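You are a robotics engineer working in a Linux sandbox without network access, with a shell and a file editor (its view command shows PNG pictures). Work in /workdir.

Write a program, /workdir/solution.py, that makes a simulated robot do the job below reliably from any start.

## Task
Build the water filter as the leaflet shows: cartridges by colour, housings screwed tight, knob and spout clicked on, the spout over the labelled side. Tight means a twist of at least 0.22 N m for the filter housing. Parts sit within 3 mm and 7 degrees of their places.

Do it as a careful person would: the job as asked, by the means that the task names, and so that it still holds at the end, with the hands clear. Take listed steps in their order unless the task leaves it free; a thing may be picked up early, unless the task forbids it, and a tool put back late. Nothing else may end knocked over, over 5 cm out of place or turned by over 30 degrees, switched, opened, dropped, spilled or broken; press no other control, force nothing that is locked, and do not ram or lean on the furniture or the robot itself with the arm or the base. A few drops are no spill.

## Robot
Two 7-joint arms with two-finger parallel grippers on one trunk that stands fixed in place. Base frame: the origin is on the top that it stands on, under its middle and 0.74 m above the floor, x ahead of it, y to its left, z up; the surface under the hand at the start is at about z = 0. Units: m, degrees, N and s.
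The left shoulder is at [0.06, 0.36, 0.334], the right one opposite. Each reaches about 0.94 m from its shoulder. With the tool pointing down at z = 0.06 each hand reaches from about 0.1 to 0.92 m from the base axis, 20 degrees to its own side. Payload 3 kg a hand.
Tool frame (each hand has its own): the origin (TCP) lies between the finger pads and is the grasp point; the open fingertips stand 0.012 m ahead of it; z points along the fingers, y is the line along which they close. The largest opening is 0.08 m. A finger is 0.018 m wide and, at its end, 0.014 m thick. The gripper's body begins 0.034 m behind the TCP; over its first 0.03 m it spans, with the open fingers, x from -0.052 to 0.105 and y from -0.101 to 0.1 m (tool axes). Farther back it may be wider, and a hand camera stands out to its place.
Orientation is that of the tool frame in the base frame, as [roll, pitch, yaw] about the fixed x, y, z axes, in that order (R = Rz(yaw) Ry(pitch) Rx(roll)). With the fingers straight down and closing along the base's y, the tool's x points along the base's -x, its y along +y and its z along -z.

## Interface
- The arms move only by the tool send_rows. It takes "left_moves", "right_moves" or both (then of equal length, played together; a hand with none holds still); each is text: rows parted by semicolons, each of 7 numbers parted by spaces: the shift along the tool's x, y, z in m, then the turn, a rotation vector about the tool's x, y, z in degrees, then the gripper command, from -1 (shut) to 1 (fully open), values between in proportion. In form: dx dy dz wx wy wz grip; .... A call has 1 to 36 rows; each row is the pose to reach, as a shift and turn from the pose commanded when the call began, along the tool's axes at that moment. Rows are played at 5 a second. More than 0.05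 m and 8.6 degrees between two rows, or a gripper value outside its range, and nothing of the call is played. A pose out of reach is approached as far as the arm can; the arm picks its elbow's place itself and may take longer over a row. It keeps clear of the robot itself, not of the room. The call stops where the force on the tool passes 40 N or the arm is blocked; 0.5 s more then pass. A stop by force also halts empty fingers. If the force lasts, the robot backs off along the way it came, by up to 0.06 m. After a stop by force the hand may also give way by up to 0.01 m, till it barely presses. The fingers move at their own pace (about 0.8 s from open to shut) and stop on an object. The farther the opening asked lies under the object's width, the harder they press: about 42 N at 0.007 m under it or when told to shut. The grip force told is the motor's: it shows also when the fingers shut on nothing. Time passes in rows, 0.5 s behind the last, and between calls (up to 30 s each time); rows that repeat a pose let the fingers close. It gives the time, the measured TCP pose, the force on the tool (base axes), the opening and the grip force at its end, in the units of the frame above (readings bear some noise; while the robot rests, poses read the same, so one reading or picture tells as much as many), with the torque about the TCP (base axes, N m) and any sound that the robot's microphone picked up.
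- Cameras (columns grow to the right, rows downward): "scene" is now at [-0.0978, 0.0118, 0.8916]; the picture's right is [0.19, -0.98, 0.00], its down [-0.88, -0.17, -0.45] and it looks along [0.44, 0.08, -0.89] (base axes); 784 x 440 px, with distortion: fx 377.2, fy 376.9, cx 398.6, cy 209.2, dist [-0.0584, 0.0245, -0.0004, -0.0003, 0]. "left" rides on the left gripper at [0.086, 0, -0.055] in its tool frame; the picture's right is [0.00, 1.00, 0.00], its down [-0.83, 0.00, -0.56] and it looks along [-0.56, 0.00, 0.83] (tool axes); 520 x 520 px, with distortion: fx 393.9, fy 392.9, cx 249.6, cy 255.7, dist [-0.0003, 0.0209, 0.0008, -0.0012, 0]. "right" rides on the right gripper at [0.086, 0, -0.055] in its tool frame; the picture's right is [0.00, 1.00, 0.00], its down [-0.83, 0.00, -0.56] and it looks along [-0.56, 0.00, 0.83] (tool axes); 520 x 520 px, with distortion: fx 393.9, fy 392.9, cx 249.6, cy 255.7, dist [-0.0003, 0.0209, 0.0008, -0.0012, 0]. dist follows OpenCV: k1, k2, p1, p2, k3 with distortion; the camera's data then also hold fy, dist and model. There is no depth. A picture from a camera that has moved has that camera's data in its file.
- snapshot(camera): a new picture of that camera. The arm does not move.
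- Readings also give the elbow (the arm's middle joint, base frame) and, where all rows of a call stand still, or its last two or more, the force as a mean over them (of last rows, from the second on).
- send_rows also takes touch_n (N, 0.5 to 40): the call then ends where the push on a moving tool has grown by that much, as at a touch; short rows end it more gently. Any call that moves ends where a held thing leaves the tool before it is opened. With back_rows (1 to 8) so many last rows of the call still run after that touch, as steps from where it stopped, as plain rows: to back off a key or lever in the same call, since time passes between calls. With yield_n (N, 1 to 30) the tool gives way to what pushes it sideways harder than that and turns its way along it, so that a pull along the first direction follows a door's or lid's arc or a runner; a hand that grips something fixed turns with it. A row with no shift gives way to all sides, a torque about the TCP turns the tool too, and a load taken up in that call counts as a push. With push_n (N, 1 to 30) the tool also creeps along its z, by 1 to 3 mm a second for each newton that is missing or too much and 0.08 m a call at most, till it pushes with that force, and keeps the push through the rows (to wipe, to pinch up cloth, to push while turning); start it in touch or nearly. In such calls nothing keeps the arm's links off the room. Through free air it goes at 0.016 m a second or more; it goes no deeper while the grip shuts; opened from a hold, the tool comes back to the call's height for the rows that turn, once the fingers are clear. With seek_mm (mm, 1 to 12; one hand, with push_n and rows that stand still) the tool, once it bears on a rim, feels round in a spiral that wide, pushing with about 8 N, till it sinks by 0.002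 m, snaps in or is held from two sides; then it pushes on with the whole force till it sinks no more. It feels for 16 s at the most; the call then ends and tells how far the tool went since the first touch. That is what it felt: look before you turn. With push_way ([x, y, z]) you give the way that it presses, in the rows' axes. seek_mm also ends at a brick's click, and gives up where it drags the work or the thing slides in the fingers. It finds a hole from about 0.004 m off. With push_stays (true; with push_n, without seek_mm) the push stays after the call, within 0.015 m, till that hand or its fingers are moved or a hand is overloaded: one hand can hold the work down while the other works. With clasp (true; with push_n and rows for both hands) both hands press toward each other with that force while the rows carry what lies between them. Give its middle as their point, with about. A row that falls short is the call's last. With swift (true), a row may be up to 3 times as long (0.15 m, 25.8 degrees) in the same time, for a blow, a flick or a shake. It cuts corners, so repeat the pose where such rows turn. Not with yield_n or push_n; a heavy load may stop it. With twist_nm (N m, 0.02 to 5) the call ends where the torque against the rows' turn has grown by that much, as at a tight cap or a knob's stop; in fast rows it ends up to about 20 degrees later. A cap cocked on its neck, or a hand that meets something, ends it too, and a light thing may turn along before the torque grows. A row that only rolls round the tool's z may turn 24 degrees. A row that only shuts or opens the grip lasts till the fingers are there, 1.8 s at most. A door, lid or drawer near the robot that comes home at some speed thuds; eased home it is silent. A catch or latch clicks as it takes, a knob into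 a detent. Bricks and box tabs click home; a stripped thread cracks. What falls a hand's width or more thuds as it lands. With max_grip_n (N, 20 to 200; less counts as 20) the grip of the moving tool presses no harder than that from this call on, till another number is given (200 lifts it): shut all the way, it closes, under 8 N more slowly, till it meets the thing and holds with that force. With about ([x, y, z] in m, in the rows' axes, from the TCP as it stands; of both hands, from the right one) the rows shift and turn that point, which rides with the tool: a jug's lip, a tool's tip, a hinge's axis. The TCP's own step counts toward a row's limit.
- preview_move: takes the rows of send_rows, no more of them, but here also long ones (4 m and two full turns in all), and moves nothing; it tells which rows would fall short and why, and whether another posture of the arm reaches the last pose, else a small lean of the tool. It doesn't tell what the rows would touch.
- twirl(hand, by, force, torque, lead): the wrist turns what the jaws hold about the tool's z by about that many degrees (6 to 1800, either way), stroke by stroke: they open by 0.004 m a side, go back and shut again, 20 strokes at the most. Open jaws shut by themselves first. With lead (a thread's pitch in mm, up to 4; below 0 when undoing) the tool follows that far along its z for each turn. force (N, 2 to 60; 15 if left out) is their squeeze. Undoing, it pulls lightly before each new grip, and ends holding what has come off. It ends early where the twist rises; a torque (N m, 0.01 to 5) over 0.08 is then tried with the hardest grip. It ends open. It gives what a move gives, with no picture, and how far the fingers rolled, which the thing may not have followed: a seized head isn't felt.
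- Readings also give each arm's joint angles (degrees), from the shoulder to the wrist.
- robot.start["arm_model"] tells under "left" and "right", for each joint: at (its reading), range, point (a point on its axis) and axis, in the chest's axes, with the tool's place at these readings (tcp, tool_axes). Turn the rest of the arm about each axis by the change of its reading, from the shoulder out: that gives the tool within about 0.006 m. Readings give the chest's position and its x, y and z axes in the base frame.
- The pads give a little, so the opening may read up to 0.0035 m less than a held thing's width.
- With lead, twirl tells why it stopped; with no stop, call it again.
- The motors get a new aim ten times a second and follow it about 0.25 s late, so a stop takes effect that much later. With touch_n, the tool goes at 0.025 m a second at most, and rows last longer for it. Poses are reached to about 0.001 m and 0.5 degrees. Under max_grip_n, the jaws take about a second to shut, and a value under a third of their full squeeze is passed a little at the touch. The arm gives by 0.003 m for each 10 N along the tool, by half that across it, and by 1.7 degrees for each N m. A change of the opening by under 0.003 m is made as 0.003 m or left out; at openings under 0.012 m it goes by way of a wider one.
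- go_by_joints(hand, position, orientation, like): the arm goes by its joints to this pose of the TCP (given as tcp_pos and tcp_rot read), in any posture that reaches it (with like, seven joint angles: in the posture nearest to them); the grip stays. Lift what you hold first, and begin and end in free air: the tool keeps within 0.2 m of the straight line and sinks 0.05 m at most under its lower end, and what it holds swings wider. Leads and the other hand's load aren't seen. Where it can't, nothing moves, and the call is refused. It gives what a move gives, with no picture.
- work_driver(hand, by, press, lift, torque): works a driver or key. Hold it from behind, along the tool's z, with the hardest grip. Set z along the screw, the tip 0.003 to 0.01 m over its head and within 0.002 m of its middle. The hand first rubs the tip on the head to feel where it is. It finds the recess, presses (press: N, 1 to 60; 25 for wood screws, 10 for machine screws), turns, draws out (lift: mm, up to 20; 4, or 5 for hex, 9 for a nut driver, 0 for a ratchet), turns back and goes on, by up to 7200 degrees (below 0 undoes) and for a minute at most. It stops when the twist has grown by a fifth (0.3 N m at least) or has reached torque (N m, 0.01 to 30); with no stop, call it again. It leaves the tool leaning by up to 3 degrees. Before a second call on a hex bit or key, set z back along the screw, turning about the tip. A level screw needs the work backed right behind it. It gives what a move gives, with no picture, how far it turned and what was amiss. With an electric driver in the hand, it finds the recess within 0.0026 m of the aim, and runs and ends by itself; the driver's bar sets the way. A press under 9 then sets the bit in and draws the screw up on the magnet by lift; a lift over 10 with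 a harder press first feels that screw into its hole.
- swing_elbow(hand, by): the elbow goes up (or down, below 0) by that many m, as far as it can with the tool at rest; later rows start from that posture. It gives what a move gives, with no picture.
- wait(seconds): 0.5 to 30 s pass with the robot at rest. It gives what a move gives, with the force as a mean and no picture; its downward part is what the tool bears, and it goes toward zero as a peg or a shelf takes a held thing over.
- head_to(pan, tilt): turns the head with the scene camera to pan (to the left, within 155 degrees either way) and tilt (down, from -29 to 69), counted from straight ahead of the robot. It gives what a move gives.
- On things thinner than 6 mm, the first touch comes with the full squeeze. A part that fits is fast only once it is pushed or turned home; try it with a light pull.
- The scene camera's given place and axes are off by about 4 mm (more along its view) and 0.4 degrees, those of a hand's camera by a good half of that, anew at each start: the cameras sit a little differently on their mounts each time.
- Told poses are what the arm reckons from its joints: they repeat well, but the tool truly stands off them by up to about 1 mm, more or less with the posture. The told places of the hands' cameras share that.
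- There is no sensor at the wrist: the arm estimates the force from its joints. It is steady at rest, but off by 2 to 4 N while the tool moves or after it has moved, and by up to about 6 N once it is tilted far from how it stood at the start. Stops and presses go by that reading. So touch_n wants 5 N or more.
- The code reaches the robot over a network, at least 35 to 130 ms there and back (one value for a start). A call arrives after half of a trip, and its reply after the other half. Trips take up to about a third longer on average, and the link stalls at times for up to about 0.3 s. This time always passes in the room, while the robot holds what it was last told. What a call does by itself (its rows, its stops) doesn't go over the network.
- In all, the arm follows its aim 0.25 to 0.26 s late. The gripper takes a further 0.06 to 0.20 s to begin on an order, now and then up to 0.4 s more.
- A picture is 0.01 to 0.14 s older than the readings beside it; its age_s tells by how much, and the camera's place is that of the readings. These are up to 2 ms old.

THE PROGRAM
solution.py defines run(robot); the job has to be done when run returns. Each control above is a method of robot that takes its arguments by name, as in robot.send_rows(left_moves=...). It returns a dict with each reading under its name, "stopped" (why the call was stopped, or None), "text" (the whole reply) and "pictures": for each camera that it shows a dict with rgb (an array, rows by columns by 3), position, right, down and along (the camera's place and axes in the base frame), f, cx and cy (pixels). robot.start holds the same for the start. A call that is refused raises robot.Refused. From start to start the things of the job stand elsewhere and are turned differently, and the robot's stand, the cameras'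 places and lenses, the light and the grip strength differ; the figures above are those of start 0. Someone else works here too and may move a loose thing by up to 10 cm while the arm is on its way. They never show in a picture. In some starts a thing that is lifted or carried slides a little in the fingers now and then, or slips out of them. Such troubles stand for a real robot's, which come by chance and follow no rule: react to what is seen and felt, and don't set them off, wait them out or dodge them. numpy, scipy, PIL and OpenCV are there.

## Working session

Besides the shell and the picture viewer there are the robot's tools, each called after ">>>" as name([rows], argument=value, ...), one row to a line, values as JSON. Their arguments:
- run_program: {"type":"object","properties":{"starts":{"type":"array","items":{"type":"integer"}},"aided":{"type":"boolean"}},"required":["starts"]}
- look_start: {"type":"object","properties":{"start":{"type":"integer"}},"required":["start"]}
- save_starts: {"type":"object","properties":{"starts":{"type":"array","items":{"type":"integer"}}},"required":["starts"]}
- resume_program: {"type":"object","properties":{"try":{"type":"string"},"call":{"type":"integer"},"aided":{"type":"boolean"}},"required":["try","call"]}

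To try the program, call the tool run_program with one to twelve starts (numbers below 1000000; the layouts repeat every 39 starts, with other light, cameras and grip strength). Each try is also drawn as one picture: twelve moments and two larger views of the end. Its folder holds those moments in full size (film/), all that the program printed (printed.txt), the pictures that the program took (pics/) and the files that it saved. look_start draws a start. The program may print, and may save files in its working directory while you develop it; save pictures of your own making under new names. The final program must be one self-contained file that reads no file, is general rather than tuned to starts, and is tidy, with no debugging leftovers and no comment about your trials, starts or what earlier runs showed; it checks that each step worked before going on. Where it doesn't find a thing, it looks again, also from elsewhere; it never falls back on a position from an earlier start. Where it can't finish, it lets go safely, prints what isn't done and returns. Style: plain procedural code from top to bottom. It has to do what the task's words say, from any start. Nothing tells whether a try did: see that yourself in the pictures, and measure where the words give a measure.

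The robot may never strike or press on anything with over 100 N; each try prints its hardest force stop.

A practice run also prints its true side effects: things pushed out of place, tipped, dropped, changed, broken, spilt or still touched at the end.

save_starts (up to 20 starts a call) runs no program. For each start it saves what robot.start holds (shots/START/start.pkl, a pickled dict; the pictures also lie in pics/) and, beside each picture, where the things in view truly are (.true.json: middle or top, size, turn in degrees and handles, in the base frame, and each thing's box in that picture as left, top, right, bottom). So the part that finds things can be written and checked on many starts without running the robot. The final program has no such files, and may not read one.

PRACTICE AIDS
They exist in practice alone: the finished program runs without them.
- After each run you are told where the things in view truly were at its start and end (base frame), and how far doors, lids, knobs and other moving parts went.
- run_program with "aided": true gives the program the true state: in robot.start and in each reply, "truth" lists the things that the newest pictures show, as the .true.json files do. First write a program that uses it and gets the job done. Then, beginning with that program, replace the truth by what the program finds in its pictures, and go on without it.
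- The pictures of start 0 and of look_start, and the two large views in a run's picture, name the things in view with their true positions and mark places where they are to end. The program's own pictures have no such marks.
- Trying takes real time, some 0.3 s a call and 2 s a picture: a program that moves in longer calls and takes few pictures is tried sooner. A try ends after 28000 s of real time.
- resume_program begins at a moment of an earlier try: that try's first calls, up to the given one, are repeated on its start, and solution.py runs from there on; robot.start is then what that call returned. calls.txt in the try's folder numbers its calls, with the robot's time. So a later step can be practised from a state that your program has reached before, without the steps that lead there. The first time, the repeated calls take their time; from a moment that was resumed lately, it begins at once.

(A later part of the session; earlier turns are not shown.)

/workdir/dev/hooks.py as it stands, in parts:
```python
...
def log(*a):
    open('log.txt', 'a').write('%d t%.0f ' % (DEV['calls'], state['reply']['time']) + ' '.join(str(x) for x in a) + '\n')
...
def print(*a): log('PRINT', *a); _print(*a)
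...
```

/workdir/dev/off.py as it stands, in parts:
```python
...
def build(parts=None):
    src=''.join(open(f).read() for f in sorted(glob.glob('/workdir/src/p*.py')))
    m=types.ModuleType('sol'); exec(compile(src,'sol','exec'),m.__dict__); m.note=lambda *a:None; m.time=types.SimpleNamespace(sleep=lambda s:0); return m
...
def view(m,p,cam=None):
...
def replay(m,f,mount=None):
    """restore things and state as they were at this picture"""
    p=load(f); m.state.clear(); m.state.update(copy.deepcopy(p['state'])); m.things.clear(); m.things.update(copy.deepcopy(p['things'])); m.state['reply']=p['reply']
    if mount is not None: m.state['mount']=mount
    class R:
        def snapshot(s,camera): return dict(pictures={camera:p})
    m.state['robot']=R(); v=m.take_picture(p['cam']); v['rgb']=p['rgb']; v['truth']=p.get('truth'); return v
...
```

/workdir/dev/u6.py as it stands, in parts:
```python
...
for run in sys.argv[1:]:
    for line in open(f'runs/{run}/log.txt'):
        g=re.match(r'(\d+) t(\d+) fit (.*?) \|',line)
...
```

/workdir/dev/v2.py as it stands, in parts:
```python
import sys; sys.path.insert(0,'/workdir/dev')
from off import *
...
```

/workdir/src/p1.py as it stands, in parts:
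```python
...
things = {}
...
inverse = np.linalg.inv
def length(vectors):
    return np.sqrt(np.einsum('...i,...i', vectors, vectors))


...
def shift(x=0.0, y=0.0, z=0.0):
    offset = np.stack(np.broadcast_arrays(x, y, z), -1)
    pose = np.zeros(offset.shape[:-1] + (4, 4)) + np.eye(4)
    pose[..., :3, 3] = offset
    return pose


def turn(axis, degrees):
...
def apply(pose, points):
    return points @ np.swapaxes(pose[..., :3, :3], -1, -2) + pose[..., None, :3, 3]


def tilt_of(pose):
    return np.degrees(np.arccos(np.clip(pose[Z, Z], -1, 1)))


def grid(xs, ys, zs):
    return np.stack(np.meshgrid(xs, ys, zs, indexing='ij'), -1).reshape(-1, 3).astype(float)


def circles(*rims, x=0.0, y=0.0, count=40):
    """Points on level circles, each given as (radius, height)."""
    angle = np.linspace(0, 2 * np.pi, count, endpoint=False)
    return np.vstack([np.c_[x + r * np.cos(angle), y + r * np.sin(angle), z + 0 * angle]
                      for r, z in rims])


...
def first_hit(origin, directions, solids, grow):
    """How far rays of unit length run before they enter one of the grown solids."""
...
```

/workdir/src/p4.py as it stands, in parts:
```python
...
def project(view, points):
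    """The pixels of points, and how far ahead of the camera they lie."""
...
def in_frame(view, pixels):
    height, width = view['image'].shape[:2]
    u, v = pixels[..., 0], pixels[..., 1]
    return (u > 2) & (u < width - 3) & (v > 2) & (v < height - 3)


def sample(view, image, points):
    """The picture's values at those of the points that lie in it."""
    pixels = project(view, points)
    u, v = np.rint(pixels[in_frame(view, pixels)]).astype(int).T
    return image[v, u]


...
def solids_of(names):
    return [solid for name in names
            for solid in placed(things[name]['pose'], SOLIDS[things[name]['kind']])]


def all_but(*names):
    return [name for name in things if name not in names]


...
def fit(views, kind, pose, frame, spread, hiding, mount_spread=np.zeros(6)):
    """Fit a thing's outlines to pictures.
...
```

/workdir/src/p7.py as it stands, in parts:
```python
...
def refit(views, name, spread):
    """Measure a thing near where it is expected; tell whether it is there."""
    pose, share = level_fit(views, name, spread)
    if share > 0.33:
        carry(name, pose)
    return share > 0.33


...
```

```bash
cd /workdir && cat dev/t15.py; ls shots | tr '\n' ' '; ls dev
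```

```text
import sys,time,json; sys.path.insert(0,'dev')
from off import *
m=build(); S,turn=m.shift,m.turn
def truth(s):
    T=[]
    for c in ('scene','left','right'):
        for t in json.load(open(f'shots/{s}/pics/000_{c}.true.json'))['things']:
            if not any(u['name']==t['name'] and u['centre']==t['centre'] for u in T): T.append(t)
    return T
def setup(s,flip):
    reset(m); m.state['whim']=0; st=pickle.load(open(f'shots/{s}/start.pkl','rb')); v=view(m,dict(st['pictures']['scene'],reply=st),'scene'); m.hide(v,v['robot'])
    m.state['table']=m.table_limits([v]); n={}
    add=lambda name,kind,T,on=None: m.things.__setitem__(name,dict(kind=kind,pose=T,on=on))
    for t in truth(s):
        N=t['name']; P=S(*t['centre'][:2])
        def num(k): n[k]=n.get(k,0)+1; return f'{k} {n[k]}'
        if 'leaflet' in N: add('leaflet','leaflet',P@turn(2,t['yaw']+90))
        elif 'filter base' in N: add('base','base',P@turn(2,t['yaw']))
        elif 'ribbed parts board' in N: add('board','board',P@turn(2,t['yaw'])); add('spout','spout',P@turn(2,t['yaw'])@m.SPOUT_ON_BOARD,'board')
        elif 'sealing ring' in N: add(num('ring'),'ring',P@S(z=0.02),'board')
        elif 'cartridge' in N: add({'sed':'beige','car':'black','min':'blue'}[N[:3]]+' cartridge','cartridge',P)
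        elif 'valve knob' in N: add('knob','knob',P)
        elif 'filter housing' in N: add(num('housing'),'housing',P@turn(2,t['yaw']+flip)@m.lying('housing')[0] if t['tilt']>45 else P)
    m.state['reply']={h+'_joint angles':m.OVERHEAD.copy() for h in m.HANDS}
legs=[]
def travel(h,q):
    o=m.OTHER[h]
    P=m.parked(o,m.tool_at(h,q)[:3,3])
    if abs(m.joints(o)-P).max()>5:
        legs.append(len(m.route(o,P))); m.state['reply'][o+'_joint angles']=P
    legs.append(len(m.route(h,q))); m.state['reply'][h+'_joint angles']=q
def lean(hold): return round(np.degrees(np.arctan2(hold[0,2],-hold[2,2])))
def job(names,place):
    out=''
    for k in range(3):
        s=m.picking_site(names,place)
        if s['cost']==np.inf: print('[NO PICK]',end=' '); name=names[0]; break
        name,h,hold=s['name'],s['hand'],s['hold']; names=[name]; out+=h[0]+(str(lean(hold)) if lean(hold) else '')
        travel(h,s['above']); m.state['load']=dict(hand=h,name=name,hold=hold); m.things[name]['on']=None
        s=m.fitting_site(h,name,place,hold)
        if s['cost']<np.inf: travel(h,s['above']); out+='(%.1f)'%s['cost']; break
        s=m.resting_site(h,name,hold,place,True)
        if s['cost']==np.inf: s=m.resting_site(h,name,hold,place,False)
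        travel(h,s['above']); m.things[name]['pose']=s['pose']; m.state['load']=None; out+='>' if m.tilt_of(s['pose'])<1 else '_'
    m.state['load']=None; m.things[name].update(pose=m.things['base']['pose']@place,on='base')
    if 'housing' in name:
        s=m.screwing_site(name)
        if s['cost']==np.inf: out+='[NO SCREW]'
        else: travel(s['hand'],s['above']); out+='*'+s['hand'][0]+'%d'%(s['back']+s['ahead'])+('T' if lean(s['hold']) else '')
    print(out,end=' ')
if __name__=='__main__':
  for s in map(int,sys.argv[2:]):
    setup(s,int(sys.argv[1])); t0=time.time(); print(s,end=': '); legs.clear()
    free=lambda k:sorted([n for n,t in m.things.items() if t['kind']==k and t['on']!='base'],key=lambda n:m.tilt_of(m.things[n]['pose']))
    try:
        for x in m.NECKS: job(free('ring'),S(x,0,0.036))
        print('|',end=' ')
        for x,c in zip(m.NECKS,m.COLOURS): job([c+' cartridge'],S(x,0,0.037))
        print('|',end=' ')
        for x in m.NECKS: job(free('housing'),S(x,0,0.042))
        print('|',end=' ')
        job(['knob'],S(m.STEM,0,0.045)); job(['spout'],S(m.SOCKET,0,0.042)@turn(2,-90))
    except m.Trouble as e: print('TROUBLE',e,end='')
    print('legs',len(legs),sum(legs),'t',round(time.time()-t0),flush=True)
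0 1 10 11 12 13 14 15 16 17 18 19 2 20 21 22 23 24 25 26 27 28 29 3 30 31 32 33 34 35 36 37 38 4 5 6 7 8 9 D1.pkl
data.py
e1.py
e10.py
e11.py
e12.py
e13.py
e2.py
e3.py
e4.py
e5.py
e6.py
e7.py
e8.py
e9.py
hooks.py
lib0.py
mk.sh
mont.py
o.png
off.py
t1.py
t10.py
t11.py
t12.py
t13.py
t14.py
t15.py
t16.py
t17.py
t2.py
t3.py
t4.py
t5.py
t6.py
t7.py
t8.py
t9.py
u1.py
u2.py
u3.py
u4.py
u5.py
u6.py
u7.py
v1.py
v2.py
v3.py
v4.py
vis0.py
x1.py
```

```bash
cd /workdir && cat > dev/v5.py <<'E'
import sys,re; sys.path.insert(0,'/workdir/dev')
from off import *
m=build()
exec('''
def ring_lean(view, name):
    tilts, ways, _ = grid([0, 10, 15, 20, 25], np.arange(0, 360, 10), 0).T
    poses = things[name]['pose'] @ turn(Z, ways) @ shift(-0.026) @ turn(Y, -tilts) @ shift(0.026)
    points = apply(poses, circles((0.0257, 0.003), count=60)).reshape(-1, 3)
    origin = view['pose'][:3, 3]
    far, pixels = length(points - origin), project(view, points)
    shown = in_frame(view, pixels) & (first_hit(origin, (points - origin) / far[:, None], solids_of(all_but(name)) + view['robot'], 0) > far - 0.002)
    red = np.zeros(len(points))
    red[shown] = 2 * sample(view, cv2.GaussianBlur(view['maps']['red'], (0, 0), 1), points[shown]) - 1
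    score = red.reshape(len(poses), -1).mean(1)
    best = score.argmax()
    return tilts[best], ways[best], score[best], score[0], score[tilts > 0].max()
''',m.__dict__)
for run in sorted(glob.glob('/workdir/runs/02[12]_*')):
    for l in open(run+'/log.txt'):
        r=re.match(r'(\d+) t\d+ seat (ring \d) ([\d.]+) .*tilt ([\d.]+)/(\d+)',l)
        if r:
            f=f'{run}/c{int(r[1]):04d}.pkl'
            v=replay(m,f); ok=m.refit([v],'base',0.002)
            print(run[-11:],r[1],'true',r[5],'old',r[3],r[4],'new %d way %d best %.2f flat %.2f tilted %.2f'%m.ring_lean(v,r[2]),ok, 'h %.2f'%v['pose'][2,3])
E
OMP_NUM_THREADS=1 python3 dev/v5.py | sort -k4,4n -s
```

```text
022_start40 56 true 0 old 0.59 16.6 new 10 way 280 best 0.72 flat 0.61 tilted 0.72 True h 0.28
022_start40 63 true 0 old 0.00 0.0 new 10 way 260 best 0.72 flat 0.63 tilted 0.72 True h 0.29
022_start41 69 true 0 old 0.97 0.2 new 10 way 200 best 0.63 flat 0.57 tilted 0.63 True h 0.19
022_start41 96 true 0 old 0.00 0.0 new 10 way 140 best 0.73 flat 0.61 tilted 0.73 True h 0.29
022_start42 65 true 0 old 0.96 0.7 new 10 way 330 best 0.69 flat 0.62 tilted 0.69 True h 0.29
022_start42 91 true 0 old 0.98 0.9 new 10 way 60 best 0.72 flat 0.63 tilted 0.72 True h 0.29
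022_start42 115 true 0 old 0.00 0.0 new 10 way 60 best 0.74 flat 0.63 tilted 0.74 True h 0.29
022_start44 54 true 0 old 0.98 0.8 new 10 way 190 best 0.69 flat 0.61 tilted 0.69 True h 0.28
022_start44 89 true 0 old 0.98 0.5 new 10 way 270 best 0.76 flat 0.61 tilted 0.76 True h 0.29
022_start44 120 true 0 old 0.97 0.9 new 10 way 280 best 0.68 flat 0.63 tilted 0.68 True h 0.29
022_start46 62 true 0 old 0.98 0.4 new 10 way 130 best 0.70 flat 0.61 tilted 0.70 True h 0.28
022_start46 87 true 0 old 0.32 9.1 new 10 way 160 best 0.66 flat 0.61 tilted 0.66 True h 0.28
022_start47 57 true 0 old 0.97 1.0 new 10 way 190 best 0.74 flat 0.62 tilted 0.74 True h 0.28
022_start47 81 true 0 old 0.97 0.8 new 10 way 230 best 0.75 flat 0.63 tilted 0.75 True h 0.28
022_start47 120 true 0 old 0.99 0.9 new 10 way 0 best 0.66 flat 0.61 tilted 0.66 True h 0.29
022_start48 64 true 0 old 0.97 0.9 new 10 way 200 best 0.69 flat 0.63 tilted 0.69 True h 0.29
022_start48 88 true 0 old 0.97 0.9 new 10 way 230 best 0.69 flat 0.62 tilted 0.69 True h 0.28
022_start48 114 true 0 old 0.98 0.3 new 10 way 10 best 0.70 flat 0.61 tilted 0.70 True h 0.28
022_start49 57 true 0 old 0.98 1.2 new 10 way 260 best 0.70 flat 0.61 tilted 0.70 True h 0.28
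022_start49 102 true 0 old 0.98 0.6 new 10 way 70 best 0.69 flat 0.63 tilted 0.69 True h 0.29
022_start49 126 true 0 old 0.95 1.0 new 10 way 180 best 0.66 flat 0.61 tilted 0.66 True h 0.27
022_start51 57 true 0 old 0.99 1.0 new 10 way 240 best 0.73 flat 0.61 tilted 0.73 True h 0.28
022_start51 81 true 0 old 0.98 0.5 new 10 way 210 best 0.74 flat 0.62 tilted 0.74 True h 0.28
022_start51 105 true 0 old 0.98 0.3 new 10 way 180 best 0.75 flat 0.61 tilted 0.75 True h 0.28
022_start52 93 true 0 old 0.96 0.9 new 10 way 140 best 0.70 flat 0.61 tilted 0.70 True h 0.28
022_start53 58 true 0 old 0.99 1.4 new 10 way 130 best 0.71 flat 0.63 tilted 0.71 True h 0.28
022_start54 57 true 0 old 0.97 1.4 new 10 way 230 best 0.69 flat 0.63 tilted 0.69 True h 0.29
022_start54 101 true 0 old 0.97 0.9 new 10 way 140 best 0.72 flat 0.61 tilted 0.72 True h 0.29
022_start48 57 true 12 old 0.95 11.2 new 15 way 220 best 0.82 flat 0.63 tilted 0.82 True h 0.29
022_start49 88 true 13 old 0.40 7.5 new 15 way 20 best 0.72 flat 0.58 tilted 0.72 True h 0.29
022_start49 95 true 13 old 0.72 11.6 new 10 way 200 best 0.74 flat 0.62 tilted 0.74 True h 0.29
022_start44 79 true 14 old 0.94 13.1 new 15 way 340 best 0.73 flat 0.60 tilted 0.73 True h 0.29
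022_start44 113 true 14 old 0.97 13.4 new 15 way 210 best 0.71 flat 0.50 tilted 0.71 True h 0.28
022_start47 114 true 14 old 0.62 8.3 new 10 way 70 best 0.72 flat 0.62 tilted 0.72 True h 0.29
022_start49 81 true 14 old 0.52 11.6 new 15 way 320 best 0.72 flat 0.53 tilted 0.72 True h 0.28
022_start42 58 true 15 old 0.44 5.7 new 15 way 320 best 0.74 flat 0.57 tilted 0.74 True h 0.28
022_start47 105 true 16 old 0.95 15.1 new 15 way 220 best 0.74 flat 0.49 tilted 0.74 True h 0.28
022_start52 67 true 16 old 0.52 4.4 new 20 way 230 best 1.00 flat 0.61 tilted 1.00 True h 0.29
022_start52 60 true 18 old 0.96 16.9 new 15 way 280 best 0.73 flat 0.23 tilted 0.73 True h 0.28
022_start41 62 true 20 old 0.96 20.0 new 20 way 260 best 1.00 flat 0.57 tilted 1.00 True h 0.20
022_start41 52 true 21 old 0.95 19.9 new 20 way 300 best 0.76 flat 0.01 tilted 0.76 True h 0.28
```

```bash
cd /workdir && cat > dev/v5.py <<'E'
import sys,re,time; sys.path.insert(0,'/workdir/dev')
from off import *
m=build()
exec('''
def ring_fits(view, name):
    seat = things[name]['pose']; hiding = solids_of(all_but(name))
    flat = fit([view], 'ring', seat, seat, [0.001, 0.001, 0, 0, 0, 0], hiding)
    fits = []
    for way in range(0, 360, 45):
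        frame = seat @ turn(Z, way) @ shift(-0.026)
        fits.append(fit([view], 'ring', frame @ turn(Y, -16) @ shift(0.026), frame, [0.0007, 0.0007, 0, 2.5, 2, 0], hiding))
    best = max(fits, key=lambda f: f[2]); P = inverse(seat) @ best[0]
    return flat[2], best[2], tilt_of(P), np.degrees(np.arctan2(-P[Y, Z], -P[X, Z])) % 360, np.array([f[2] for f in fits]).round(2)
''',m.__dict__)
for run in sorted(glob.glob('/workdir/runs/02[12]_*')):
    for l in open(run+'/log.txt'):
        r=re.match(r'(\d+) t\d+ seat (ring \d) ([\d.]+) .*tilt ([\d.]+)/(\d+)',l)
        if r:
            f=f'{run}/c{int(r[1]):04d}.pkl'
            v=replay(m,f); ok=m.refit([v],'base',0.002); t=time.time()
            print(run[-11:],r[1],'true',r[5],'old',r[3],r[4],'flat %.2f tilted %.2f %.0f way %.0f %s'%m.ring_fits(v,r[2]),'%.1f'%(time.time()-t))
E
OMP_NUM_THREADS=1 python3 dev/v5.py | sort -k4,4n -s
```

```text
022_start40 56 true 0 old 0.59 16.6 flat 0.94 tilted 0.73 15 way 233 [0.42 0.49 0.36 0.51 0.55 0.73 0.64 0.65] 0.4
022_start40 63 true 0 old 0.00 0.0 flat 0.96 tilted 0.74 14 way 308 [0.47 0.41 0.48 0.55 0.4  0.63 0.57 0.74] 0.4
022_start41 69 true 0 old 0.97 0.2 flat 0.97 tilted 0.60 13 way 258 [0.4  0.38 0.38 0.54 0.47 0.5  0.6  0.39] 0.5
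022_start41 96 true 0 old 0.00 0.0 flat 0.94 tilted 0.70 15 way 210 [0.37 0.45 0.68 0.57 0.61 0.7  0.57 0.46] 0.5
022_start42 65 true 0 old 0.96 0.7 flat 0.92 tilted 0.70 15 way 304 [0.53 0.44 0.41 0.49 0.63 0.6  0.58 0.7 ] 0.5
022_start42 91 true 0 old 0.98 0.9 flat 0.90 tilted 0.64 15 way 122 [0.62 0.6  0.58 0.64 0.46 0.39 0.37 0.58] 0.5
022_start42 115 true 0 old 0.00 0.0 flat 0.95 tilted 0.65 15 way 326 [0.58 0.58 0.46 0.47 0.37 0.55 0.5  0.65] 0.5
022_start44 54 true 0 old 0.98 0.8 flat 0.98 tilted 0.56 13 way 258 [0.36 0.37 0.47 0.56 0.47 0.54 0.56 0.38] 0.5
022_start44 89 true 0 old 0.98 0.5 flat 0.96 tilted 0.70 14 way 306 [0.5  0.38 0.42 0.49 0.65 0.59 0.54 0.7 ] 0.3
022_start44 120 true 0 old 0.97 0.9 flat 0.93 tilted 0.73 15 way 348 [0.73 0.48 0.49 0.4  0.45 0.46 0.63 0.65] 0.3
022_start46 62 true 0 old 0.98 0.4 flat 0.98 tilted 0.60 14 way 253 [0.38 0.36 0.34 0.6  0.48 0.54 0.6  0.47] 0.3
022_start46 87 true 0 old 0.32 9.1 flat 0.97 tilted 0.63 13 way 250 [0.32 0.42 0.32 0.56 0.48 0.59 0.63 0.35] 0.3
022_start47 57 true 0 old 0.97 1.0 flat 0.96 tilted 0.69 15 way 217 [0.45 0.49 0.6  0.56 0.52 0.69 0.57 0.41] 0.4
022_start47 81 true 0 old 0.97 0.8 flat 0.95 tilted 0.66 16 way 188 [0.54 0.5  0.38 0.53 0.66 0.61 0.63 0.63] 0.3
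022_start47 120 true 0 old 0.99 0.9 flat 0.97 tilted 0.67 15 way 116 [0.64 0.47 0.51 0.67 0.43 0.38 0.38 0.49] 0.3
022_start48 64 true 0 old 0.97 0.9 flat 0.96 tilted 0.67 15 way 172 [0.46 0.55 0.6  0.54 0.67 0.35 0.43 0.41] 0.4
022_start48 88 true 0 old 0.97 0.9 flat 0.96 tilted 0.66 15 way 213 [0.43 0.47 0.65 0.56 0.53 0.66 0.37 0.41] 0.4
022_start48 114 true 0 old 0.98 0.3 flat 0.96 tilted 0.63 14 way 116 [0.58 0.45 0.53 0.63 0.38 0.3  0.35 0.34] 0.3
022_start49 57 true 0 old 0.98 1.2 flat 0.94 tilted 0.65 15 way 261 [0.55 0.38 0.31 0.38 0.59 0.54 0.65 0.42] 0.3
022_start49 102 true 0 old 0.98 0.6 flat 0.95 tilted 0.66 16 way 168 [0.51 0.38 0.61 0.59 0.66 0.39 0.44 0.44] 0.3
022_start49 126 true 0 old 0.95 1.0 flat 0.93 tilted 0.61 15 way 167 [0.45 0.45 0.57 0.52 0.61 0.36 0.34 0.4 ] 0.4
022_start51 57 true 0 old 0.99 1.0 flat 0.93 tilted 0.65 15 way 189 [0.53 0.44 0.38 0.43 0.65 0.54 0.6  0.61] 0.4
022_start51 81 true 0 old 0.98 0.5 flat 0.94 tilted 0.64 16 way 267 [0.55 0.5  0.47 0.41 0.63 0.56 0.64 0.63] 0.4
022_start51 105 true 0 old 0.98 0.3 flat 0.94 tilted 0.67 15 way 146 [0.47 0.35 0.46 0.67 0.51 0.54 0.66 0.46] 0.3
022_start52 93 true 0 old 0.96 0.9 flat 0.95 tilted 0.67 15 way 60 [0.54 0.67 0.56 0.55 0.65 0.43 0.41 0.36] 0.3
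022_start53 58 true 0 old 0.99 1.4 flat 0.96 tilted 0.69 15 way 109 [0.35 0.44 0.69 0.54 0.51 0.66 0.42 0.29] 0.5
022_start54 57 true 0 old 0.97 1.4 flat 0.91 tilted 0.66 14 way 249 [0.45 0.43 0.36 0.59 0.52 0.59 0.66 0.51] 0.5
022_start54 101 true 0 old 0.97 0.9 flat 0.92 tilted 0.69 15 way 98 [0.41 0.43 0.69 0.53 0.58 0.59 0.45 0.45] 0.3
022_start48 57 true 12 old 0.95 11.2 flat 0.56 tilted 0.88 12 way 259 [0.41 0.41 0.38 0.53 0.53 0.84 0.88 0.46] 0.4
022_start49 88 true 13 old 0.40 7.5 flat 0.49 tilted 0.88 13 way 355 [0.88 0.43 0.44 0.47 0.46 0.43 0.39 0.62] 0.5
022_start49 95 true 13 old 0.72 11.6 flat 0.37 tilted 0.88 13 way 0 [0.88 0.55 0.41 0.44 0.45 0.44 0.34 0.56] 0.3
022_start44 79 true 14 old 0.94 13.1 flat 0.36 tilted 0.93 13 way 324 [0.74 0.32 0.41 0.37 0.38 0.4  0.37 0.93] 0.5
022_start44 113 true 14 old 0.97 13.4 flat 0.30 tilted 0.83 14 way 215 [0.3  0.34 0.25 0.43 0.81 0.83 0.49 0.32] 0.4
022_start47 114 true 14 old 0.62 8.3 flat 0.36 tilted 0.87 13 way 230 [0.33 0.34 0.34 0.28 0.42 0.87 0.73 0.38] 0.3
022_start49 81 true 14 old 0.52 11.6 flat 0.38 tilted 0.85 13 way 357 [0.85 0.45 0.33 0.44 0.46 0.41 0.39 0.57] 0.5
022_start42 58 true 15 old 0.44 5.7 flat 0.41 tilted 0.88 14 way 3 [0.88 0.66 0.47 0.34 0.42 0.47 0.4  0.46] 0.5
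022_start47 105 true 16 old 0.95 15.1 flat 0.25 tilted 0.88 14 way 174 [0.38 0.32 0.34 0.71 0.88 0.36 0.33 0.35] 0.6
022_start52 67 true 16 old 0.52 4.4 flat 0.73 tilted 0.94 16 way 301 [0.74 0.49 0.42 0.44 0.52 0.56 0.89 0.94] 0.3
022_start52 60 true 18 old 0.96 16.9 flat 0.43 tilted 0.91 16 way 307 [0.29 0.3  0.31 0.32 0.35 0.35 0.62 0.91] 0.3
022_start41 62 true 20 old 0.96 20.0 flat 0.48 tilted 0.96 20 way 268 [0.39 0.27 0.3  0.32 0.34 0.67 0.96 0.7 ] 0.5
022_start41 52 true 21 old 0.95 19.9 flat 0.39 tilted 0.89 19 way 276 [0.28 0.3  0.31 0.28 0.32 0.28 0.89 0.64] 0.5
```

```bash
cd /workdir && wc -l src/*.py dev/*.py && cat dev/mk.sh && cat src/p1.py src/p2.py
```

```text
   217 src/p1.py
   109 src/p2.py
    92 src/p3.py
   191 src/p4.py
   200 src/p5.py
   257 src/p6.py
   105 src/p7.py
   324 src/p8.py
     5 dev/data.py
    21 dev/e1.py
    10 dev/e10.py
    18 dev/e11.py
    16 dev/e12.py
    14 dev/e13.py
    22 dev/e2.py
    25 dev/e3.py
    17 dev/e4.py
    14 dev/e5.py
    23 dev/e6.py
    27 dev/e7.py
    42 dev/e8.py
    31 dev/e9.py
    66 dev/hooks.py
   174 dev/lib0.py
     9 dev/mont.py
    52 dev/off.py
    13 dev/t1.py
     9 dev/t10.py
    12 dev/t11.py
    36 dev/t12.py
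    14 dev/t13.py
    10 dev/t14.py
    64 dev/t15.py
     9 dev/t16.py
     8 dev/t17.py
     7 dev/t2.py
    19 dev/t3.py
    11 dev/t4.py
    10 dev/t5.py
     7 dev/t6.py
     7 dev/t7.py
    36 dev/t8.py
    14 dev/t9.py
    11 dev/u1.py
    19 dev/u2.py
    12 dev/u3.py
    53 dev/u4.py
    61 dev/u5.py
    20 dev/u6.py
     9 dev/u7.py
     8 dev/v1.py
    19 dev/v2.py
    15 dev/v3.py
     8 dev/v4.py
    21 dev/v5.py
    88 dev/vis0.py
    25 dev/x1.py
  2736 total
cd /workdir; cat src/p*.py dev/hooks.py $1 > solution.py; python3 -m py_compile solution.py; python3 -m pyflakes solution.py 2>/dev/null | grep -v redefinition
"""Build the water filter in the leaflet's order: rings, cartridges, housings, knob, spout.

Things are found by their colours in overhead pictures and measured by fitting their outlines to
close pictures. Every move is checked against a model of the table, the things and the robot.
Poses are 4 x 4 matrices in the base frame; lengths are in metres and angles in degrees.
"""
import itertools
import time

import cv2
import numpy as np
from scipy.sparse.csgraph import dijkstra
from scipy.spatial.transform import Rotation

state = {}
things = {}


class Trouble(Exception):
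    """A step did not go as planned."""


# ---------------------------------------------------------------------------------- geometry

X, Y, Z = 0, 1, 2
inverse = np.linalg.inv


def length(vectors):
    return np.sqrt(np.einsum('...i,...i', vectors, vectors))


def ramp(value, low, high):
    return np.clip((value - low) / (high - low), 0, 1)


def shift(x=0.0, y=0.0, z=0.0):
    offset = np.stack(np.broadcast_arrays(x, y, z), -1)
    pose = np.zeros(offset.shape[:-1] + (4, 4)) + np.eye(4)
    pose[..., :3, 3] = offset
    return pose


def turn(axis, degrees):
    angle = np.radians(degrees)
    i, j = (axis + 1) % 3, (axis + 2) % 3
    pose = np.zeros(np.shape(angle) + (4, 4)) + np.eye(4)
    pose[..., i, i] = pose[..., j, j] = np.cos(angle)
    pose[..., j, i] = np.sin(angle)
    pose[..., i, j] = -np.sin(angle)
    return pose


def as_pose(motion):
    """The pose of six numbers: a shift and a rotation vector."""
    pose = shift(*motion[:3])
    pose[:3, :3] = Rotation.from_rotvec(np.radians(motion[3:])).as_matrix()
    return pose


def as_motion(pose):
    return np.r_[pose[:3, 3], np.degrees(Rotation.from_matrix(pose[:3, :3]).as_rotvec())]


def roll_pitch_yaw(pose):
    yaw = np.arctan2(pose[Y, X], pose[X, X])
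    rest = turn(Z, -np.degrees(yaw)) @ pose
    return np.degrees([np.arctan2(-rest[Y, Z], rest[Y, Y]), np.arctan2(-rest[Z, X], rest[X, X]), yaw]).tolist()


def apply(pose, points):
    return points @ np.swapaxes(pose[..., :3, :3], -1, -2) + pose[..., None, :3, 3]


def tilt_of(pose):
    return np.degrees(np.arccos(np.clip(pose[Z, Z], -1, 1)))


def grid(xs, ys, zs):
    return np.stack(np.meshgrid(xs, ys, zs, indexing='ij'), -1).reshape(-1, 3).astype(float)


def circles(*rims, x=0.0, y=0.0, count=40):
    """Points on level circles, each given as (radius, height)."""
    angle = np.linspace(0, 2 * np.pi, count, endpoint=False)
    return np.vstack([np.c_[x + r * np.cos(angle), y + r * np.sin(angle), z + 0 * angle]
                      for r, z in rims])


def block(xs, ys, zs, frame=np.eye(4)):
    """A solid is (pose, half sizes, radius): a block has no radius, a rod no half width."""
    low, high = np.sort([xs, ys, zs], 1).T
    return frame @ shift(*(low + high) / 2), (high - low) / 2, 0.0


def rod(radius, zs, x=0.0, y=0.0, frame=np.eye(4)):
    return frame @ shift(x, y, np.mean(zs)), np.array([0, 0, np.ptp(zs) / 2]), radius


def placed(pose, solids):
    return [(pose @ frame, half, radius) for frame, half, radius in solids]


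def skin(solids, gap=0.013):
    """Points on the surfaces of solids."""
    found = []
    for frame, half, radius in solids:
        xs, ys, zs = (np.linspace(-h, h, int(2 * h / gap) + 2) for h in half)
        if radius:
            points = circles(*[(radius, z) for z in zs], count=int(6.3 * radius / gap) + 4)
        else:
            points = grid(xs, ys, zs)
            points = points[np.isclose(abs(points), half).any(1)]
        found.append(apply(frame, points))
    return np.vstack(found)


def distance(points, solids, most=0.12):
    """How far each point is from the nearest solid, up to a limit; below zero inside."""
    flat = points.reshape(-1, 3)
    least = np.full(len(flat), most)
    low, high = flat.min(0) - most, flat.max(0) + most
    frames, halves, radii = map(np.array, zip(*solids))
    extent = np.einsum('nij,nj->ni', abs(frames[:, :3, :3]), halves) + radii[:, None]
    near = ((frames[:, :3, 3] + extent > low) & (frames[:, :3, 3] - extent < high)).all(1)
    for frame, half, radius in zip(frames[near], halves[near], radii[near]):
        x, y, z = abs(frame[:3, :3].T @ (flat - frame[:3, 3]).T) - half[:, None]
        side = np.sqrt(np.maximum(x, 0) ** 2 + np.maximum(y, 0) ** 2) + np.minimum(np.maximum(x, y), 0) - radius
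        gap = np.sqrt(np.maximum(side, 0) ** 2 + np.maximum(z, 0) ** 2) + np.minimum(np.maximum(side, z), 0)
        least = np.minimum(least, gap)
    return least.reshape(points.shape[:-1])


def first_hit(origin, directions, solids, grow):
    """How far rays of unit length run before they enter one of the grown solids."""
    nearest = np.full(len(directions), np.inf)
    for frame, half, radius in solids:
        start = (origin - frame[:3, 3]) @ frame[:3, :3]
        way = frame[:3, :3].T @ directions.T + 1e-12
        size = half + grow + [radius, radius, 0]
        middle, reach = -start[:, None] / way, abs(size[:, None] / way)
        enter, leave = (middle - reach).max(0), (middle + reach).min(0)
        if radius:
            square = way[X] ** 2 + way[Y] ** 2
            middle = -(start[:2] @ way[:2]) / square
            inside = middle ** 2 + (size[X] ** 2 - start[:2] @ start[:2]) / square
            reach = np.sqrt(inside.clip(0))
            enter, leave = np.maximum(enter, middle - reach), np.minimum(leave, middle + reach)
        nearest = np.where((enter < leave) & (enter > 0), np.minimum(nearest, enter), nearest)
    return nearest


# ---------------------------------------------------------------------------------- the parts
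# A part's frame has its origin in the middle of its underside as it is fitted, z up.

NECKS = (-0.135, -0.05, 0.035)
SOCKET, STEM = 0.105, 0.152
COLOURS = ('beige', 'black', 'blue')
RINGS_ON_BOARD = (-0.110, -0.023, 0.064)
SPOUT_ON_BOARD = shift(0.124, 0.010, 0.0125) @ turn(Y, 3)
ARCH = shift(0.035, 0, 0.125)
LEAFLET_FRONT = shift(-0.096, 0, 0.002) @ turn(Y, 28)
SIZE = {'ring': (0.0285, 0.005), 'cartridge': (0.0185, 0.112), 'housing': (0.0285, 0.13),
        'knob': (0.014, 0.02)}

SOLIDS = {
    'base': [block((-0.178, 0.178), (-0.043, 0.043), (0, 0.035)),
             *[rod(0.023, (0.036, 0.053), x) for x in NECKS],
             *[rod(0.006, (0.036, 0.063), x) for x in NECKS],
             rod(0.0105, (0.036, 0.058), SOCKET), rod(0.011, (0.036, 0.044), STEM),
             rod(0.003, (0.044, 0.055), STEM)],
    'board': [block((-0.15, 0.15), (-0.04, 0.04), (0, 0.012)),
              block((-0.142, 0.096), (-0.014, 0.014), (0.012, 0.02)),
              rod(0.0095, (0.012, 0.032), 0.124, 0.010)],
    'leaflet': [block((0, 0.1), (-0.21, 0.21), (0, 0.297), LEAFLET_FRONT)],
    'ring': [rod(0.0275, (0.0005, 0.0045))],
    'cartridge': [rod(0.018, (0, 0.112)), rod(0.0185, (0.107, 0.112))],
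    'housing': [rod(0.0285, (0, 0.02)), rod(0.0265, (0.02, 0.113)), rod(0.028, (0.113, 0.126)),
                rod(0.024, (0.126, 0.13))],
    'knob': [rod(0.0135, (0, 0.016)), rod(0.01, (0.016, 0.02))],
    'spout': [rod(0.005, (0, 0.125)), rod(0.009, (0.02, 0.043)), rod(0.005, (0.11, 0.125), 0.07),
              *[rod(0.005, (-0.007, 0.007), -0.0345, 0, ARCH @ turn(Y, a))
                for a in np.arange(11.25, 180, 22.5)]],
}


def rounded_rectangle(half_x, half_y, radius, z):
    return np.vstack([circles((radius, z), x=x * (half_x - radius), y=y * (half_y - radius), count=12)
                      for x in (-1, 1) for y in (-1, 1)])


# Each set of points stands for the outline of its convex hull.
OUTLINES = {
    'base': [np.vstack([rounded_rectangle(0.18, 0.045, 0.004, z) for z in (0.004, 0.032)]
                       + [rounded_rectangle(0.1777, 0.0426, 0.002, z) for z in (0, 0.036)]),
             *[circles((0.023, 0.036), (0.023, 0.051), (0.022, 0.052), x=x) for x in NECKS],
             *[grid([x - 0.016, x + 0.016], [-0.04, -0.032], [0.0362]) for x in NECKS[1:]],
             circles((0.0106, 0.036), (0.0106, 0.0578), x=SOCKET),
             circles((0.011, 0.036), (0.011, 0.044), x=STEM),
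             circles((0.003, 0.044), (0.003, 0.054), (0.002, 0.055), x=STEM)],
    'board': [grid([-0.15, 0.15], [-0.04, 0.04], [0, 0.012])],
    'ring': [circles((0.027, 0), (0.0282, 0.0011), (0.0282, 0.0039), (0.027, 0.005))],
    'cartridge': [circles((0.017, 0), (0.0184, 0.0015), (0.0184, 0.007)),
                  circles((0.0184, 0.105), (0.0184, 0.1105), (0.017, 0.112)),
                  circles((0.0178, 0.007), (0.0178, 0.105)),
                  *[circles((radius, z)) for radius in (0.0079, 0.017) for z in (0, 0.112)]],
    'housing': [circles((0.0283, 0), (0.0283, 0.02)), circles((0.0266, 0.02), (0.0266, 0.1122)),
                circles((0.0277, 0.1122), (0.0277, 0.1257), (0.0238, 0.13)), circles((0.0238, 0.13))],
    'knob': [circles((0.0137, 0), (0.0137, 0.016), (0.0109, 0.02)), circles((0.0109, 0.02))],
    'leaflet': [apply(LEAFLET_FRONT, grid(0, [-0.21, 0.21], [0, 0.297]))],
    'spout': [circles((0.009, 0.02), (0.009, 0.043)), circles((0.009, 0.043)),
              circles((0.005, 0.045), (0.005, 0.125)), circles((0.005, 0.11), (0.005, 0.125), x=0.07),
              *[apply(ARCH @ turn(Y, np.array([a, a + 22.5])),
                      circles((0.005, 0), x=-0.035, count=16)).reshape(-1, 3)
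                for a in np.arange(0, 180, 22.5)]],
}


# ---------------------------------------------------------------------------------- the robot's shape

HANDS = ('left', 'right')
OTHER = {'left': 'right', 'right': 'left'}
MIRROR = {'left': -1, 'right': 1}
UPPER_ARM, FOREARM, HAND = np.array([[0.0825, 0, 0.316], [-0.0825, 0, 0.384], [-0.088, 0, 0.207]])
JOINT_AXES = (Z, Y, Z, Y, Z, Y, Z)
JOINT_OFFSETS = {3: UPPER_ARM, 4: FOREARM, 6: HAND}
LOWEST = np.array([-164, -99, -164, 35, -164, -33, -209])
HIGHEST = np.array([164, 99, 164, 174, 164, 179, 119])
PARKED = np.array([25., -22, -45, 90, 0, 100, -30])
OVERHEAD = np.array([0., -19, 0, 117, 0, 117, 0])
ASIDE = np.array([[23., 7, 0, 91, 18, 122, 27], [-20, -5, 0, 105, -15, 122, 60]])
FINGERTIP = 0.013
STAND = [rod(0.025, (0, 0.8), frame=turn(Y, -6.8)), rod(0.05, (0, 0.1)),
         *[block((-0.1, 0.12), (y - 0.1, y + 0.1), (0, 0.03)) for y in (-0.36, 0.36)]]

# Balls that cover the right arm, whose mirror image the left one is: link, centre in the link's frame, radius.
BALLS = np.array([
    [0, 0, 0, -0.27, 0.085], [0, -0.08, 0, -0.28, 0.08], [1, 0, 0, -0.17, 0.06],
    [1, 0, -0.03, -0.09, 0.06], [1, 0, -0.07, 0, 0.062], [1, 0, 0, 0, 0.06], [2, 0, 0.07, 0, 0.062],
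    [2, 0, 0.035, 0.08, 0.06], [2, 0, 0, 0.16, 0.058], [3, 0, 0, 0.23, 0.058],
    [3, 0.045, 0.03, 0.28, 0.058], [3, 0.0825, 0.055, 0.316, 0.056], [4, 0, -0.055, 0, 0.056],
    [4, -0.045, -0.03, 0.04, 0.058], [4, -0.0825, 0, 0.1, 0.058], [5, 0, 0, -0.22, 0.058],
    [5, 0, 0.04, -0.17, 0.045], [5, 0, 0.07, -0.115, 0.04], [5, 0, 0.08, -0.06, 0.04],
    [5, 0, 0.075, 0, 0.055], [6, 0, 0, 0, 0.055], [6, -0.088, 0, -0.035, 0.05],
    [6, -0.088, 0, 0.02, 0.05], [7, 0, 0, -0.13, 0.047], [7, 0, 0.075, -0.11, 0.03],
    [7, 0, -0.075, -0.11, 0.03], [7, 0, 0.077, -0.06, 0.032], [7, 0, -0.077, -0.06, 0.032],
    [7, 0, 0.035, -0.065, 0.034], [7, 0, -0.035, -0.065, 0.034], [7, -0.03, 0, -0.06, 0.028],
    [7, 0.093, 0, -0.065, 0.028], [7, 0.05, 0, -0.08, 0.018], [7, 0, 0.048, -0.012, 0.026],
    [7, 0, -0.048, -0.012, 0.026], [7, 0, 0, -0.01, 0.026]])
BALL_LINK, BALL_RADIUS = BALLS[:, 0].astype(int), BALLS[:, 4]

GRIPPER_BODY = [block((-0.022, 0.022), (-0.102, 0.102), (-0.034, -0.115)),
                block((-0.052, -0.022), (-0.018, 0.018), (-0.04, -0.08)),
                block((0.07, 0.113), (-0.016, 0.016), (-0.042, -0.088)),
                block((0.022, 0.07), (-0.012, 0.012), (-0.06, -0.095))]


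def fingers(opening):
    finger = [block((-0.009, 0.009), (0, 0.015), (-0.009, FINGERTIP)),
              block((-0.0105, 0.0105), (-0.012, 0), (-0.03, 0), shift(0, 0.015, -0.008) @ turn(X, 27))]
    return placed(shift(y=opening / 2), finger) + placed(turn(Z, 180) @ shift(y=opening / 2), finger)


def links(hand, posture):
    """The frames of an arm's eight links; the last is the tool's."""
    frames = [shift(0.06, -0.36 * MIRROR[hand], 0.334) + np.zeros(np.shape(posture)[:-1] + (4, 4))]
    for joint, axis in enumerate(JOINT_AXES):
        step = turn(axis, posture[..., joint] * (MIRROR[hand] if axis == Z else 1))
        step[..., :3, 3] = JOINT_OFFSETS.get(joint, 0)
        frames.append(frames[-1] @ step)
    return np.stack(frames, -3)


def tool_at(hand, posture):
    return links(hand, posture)[..., -1, :, :]


def arm_balls(hand, posture):
    frames = links(hand, posture)[..., BALL_LINK, :3, :]
    return np.einsum('...nij,nj->...ni', frames[..., :3], BALLS[:, 1:4] * [1, MIRROR[hand], 1]) + frames[..., 3]


def postures(hand, tool):
    """The postures that reach a tool pose, for the last joint in steps of four degrees."""
    mirror = MIRROR[hand]
    last = np.arange(LOWEST[6] + 3, HIGHEST[6], 4.0)
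    wrist = tool @ turn(Z, -mirror * last) @ shift(*-HAND)
    reach = wrist[:, :3, 3] - [0.06, -0.36 * mirror, 0.334]
    upper, fore = length(UPPER_ARM), length(FOREARM)
    cosine = (length(reach) ** 2 - upper ** 2 - fore ** 2) / (2 * upper * fore)
    elbow = np.degrees(np.arccos(cosine.clip(-1, 1)) + np.arctan2(UPPER_ARM[X], UPPER_ARM[Z])
                       - np.arctan2(FOREARM[X], FOREARM[Z]))
    in_forearm = turn(Y, -elbow)[:, :3, :3] @ UPPER_ARM + FOREARM
    in_wrist = np.einsum('nji,nj->ni', wrist[:, :3, :3], reach)
    sine = -in_wrist[:, Y] / in_forearm[:, X]
    possible = (abs(cosine) < 1) & (abs(sine) < 1)
    angle = np.degrees(np.arcsin(sine.clip(-1, 1)))
    found = []
    for roll, flip in itertools.product((angle, 180 - angle), (1, -1)):
        bend = np.degrees(np.arctan2(in_forearm[:, X] * np.cos(np.radians(roll)), in_forearm[:, Z])
                          - np.arctan2(in_wrist[:, X], in_wrist[:, Z]))
        arm = wrist @ turn(Y, -bend) @ turn(Z, -roll) @ turn(Y, -elbow)
        shoulder = np.degrees([mirror * np.arctan2(flip * arm[:, Y, Z], flip * arm[:, X, Z]),
                               flip * np.arccos(arm[:, Z, Z].clip(-1, 1)),
                               mirror * np.arctan2(flip * arm[:, Z, Y], -flip * arm[:, Z, X])])
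        posture = (np.c_[shoulder.T, elbow, mirror * roll, bend, last] - LOWEST) % 360 + LOWEST
        found.append(posture[possible & (posture < HIGHEST).all(1)])
    return np.vstack(found)


def follow(hand, posture, goal):
    """Where the least joint motion leads on a short way to the goal, and whether it arrives."""
    signs = np.array([MIRROR[hand] if axis == Z else 1 for axis in JOINT_AXES])
    for _ in range(3):
        frames = links(hand, posture)[..., :3, :]
        tool = frames[..., -1, :, :]
        twist = sum(np.cross(tool[..., i], goal[..., :3, i]) for i in range(3)) / 2
        error = np.concatenate([goal[..., :3, 3] - tool[..., 3], 0.3 * twist], -1)
        axes = np.stack([frames[..., i + 1, :, axis] for i, axis in enumerate(JOINT_AXES)], -2)
        axes = axes * signs[:, None]
        levers = tool[..., None, :, 3] - frames[..., 1:, :, 3]
        effect = np.concatenate([np.cross(axes, levers), 0.3 * axes], -1)
        normal = np.swapaxes(effect, -1, -2) @ effect + 1e-5 * np.eye(6)
        posture = posture + np.degrees(effect @ np.linalg.solve(normal, error[..., None]))[..., 0]
    return posture, length(error) < 0.002
```

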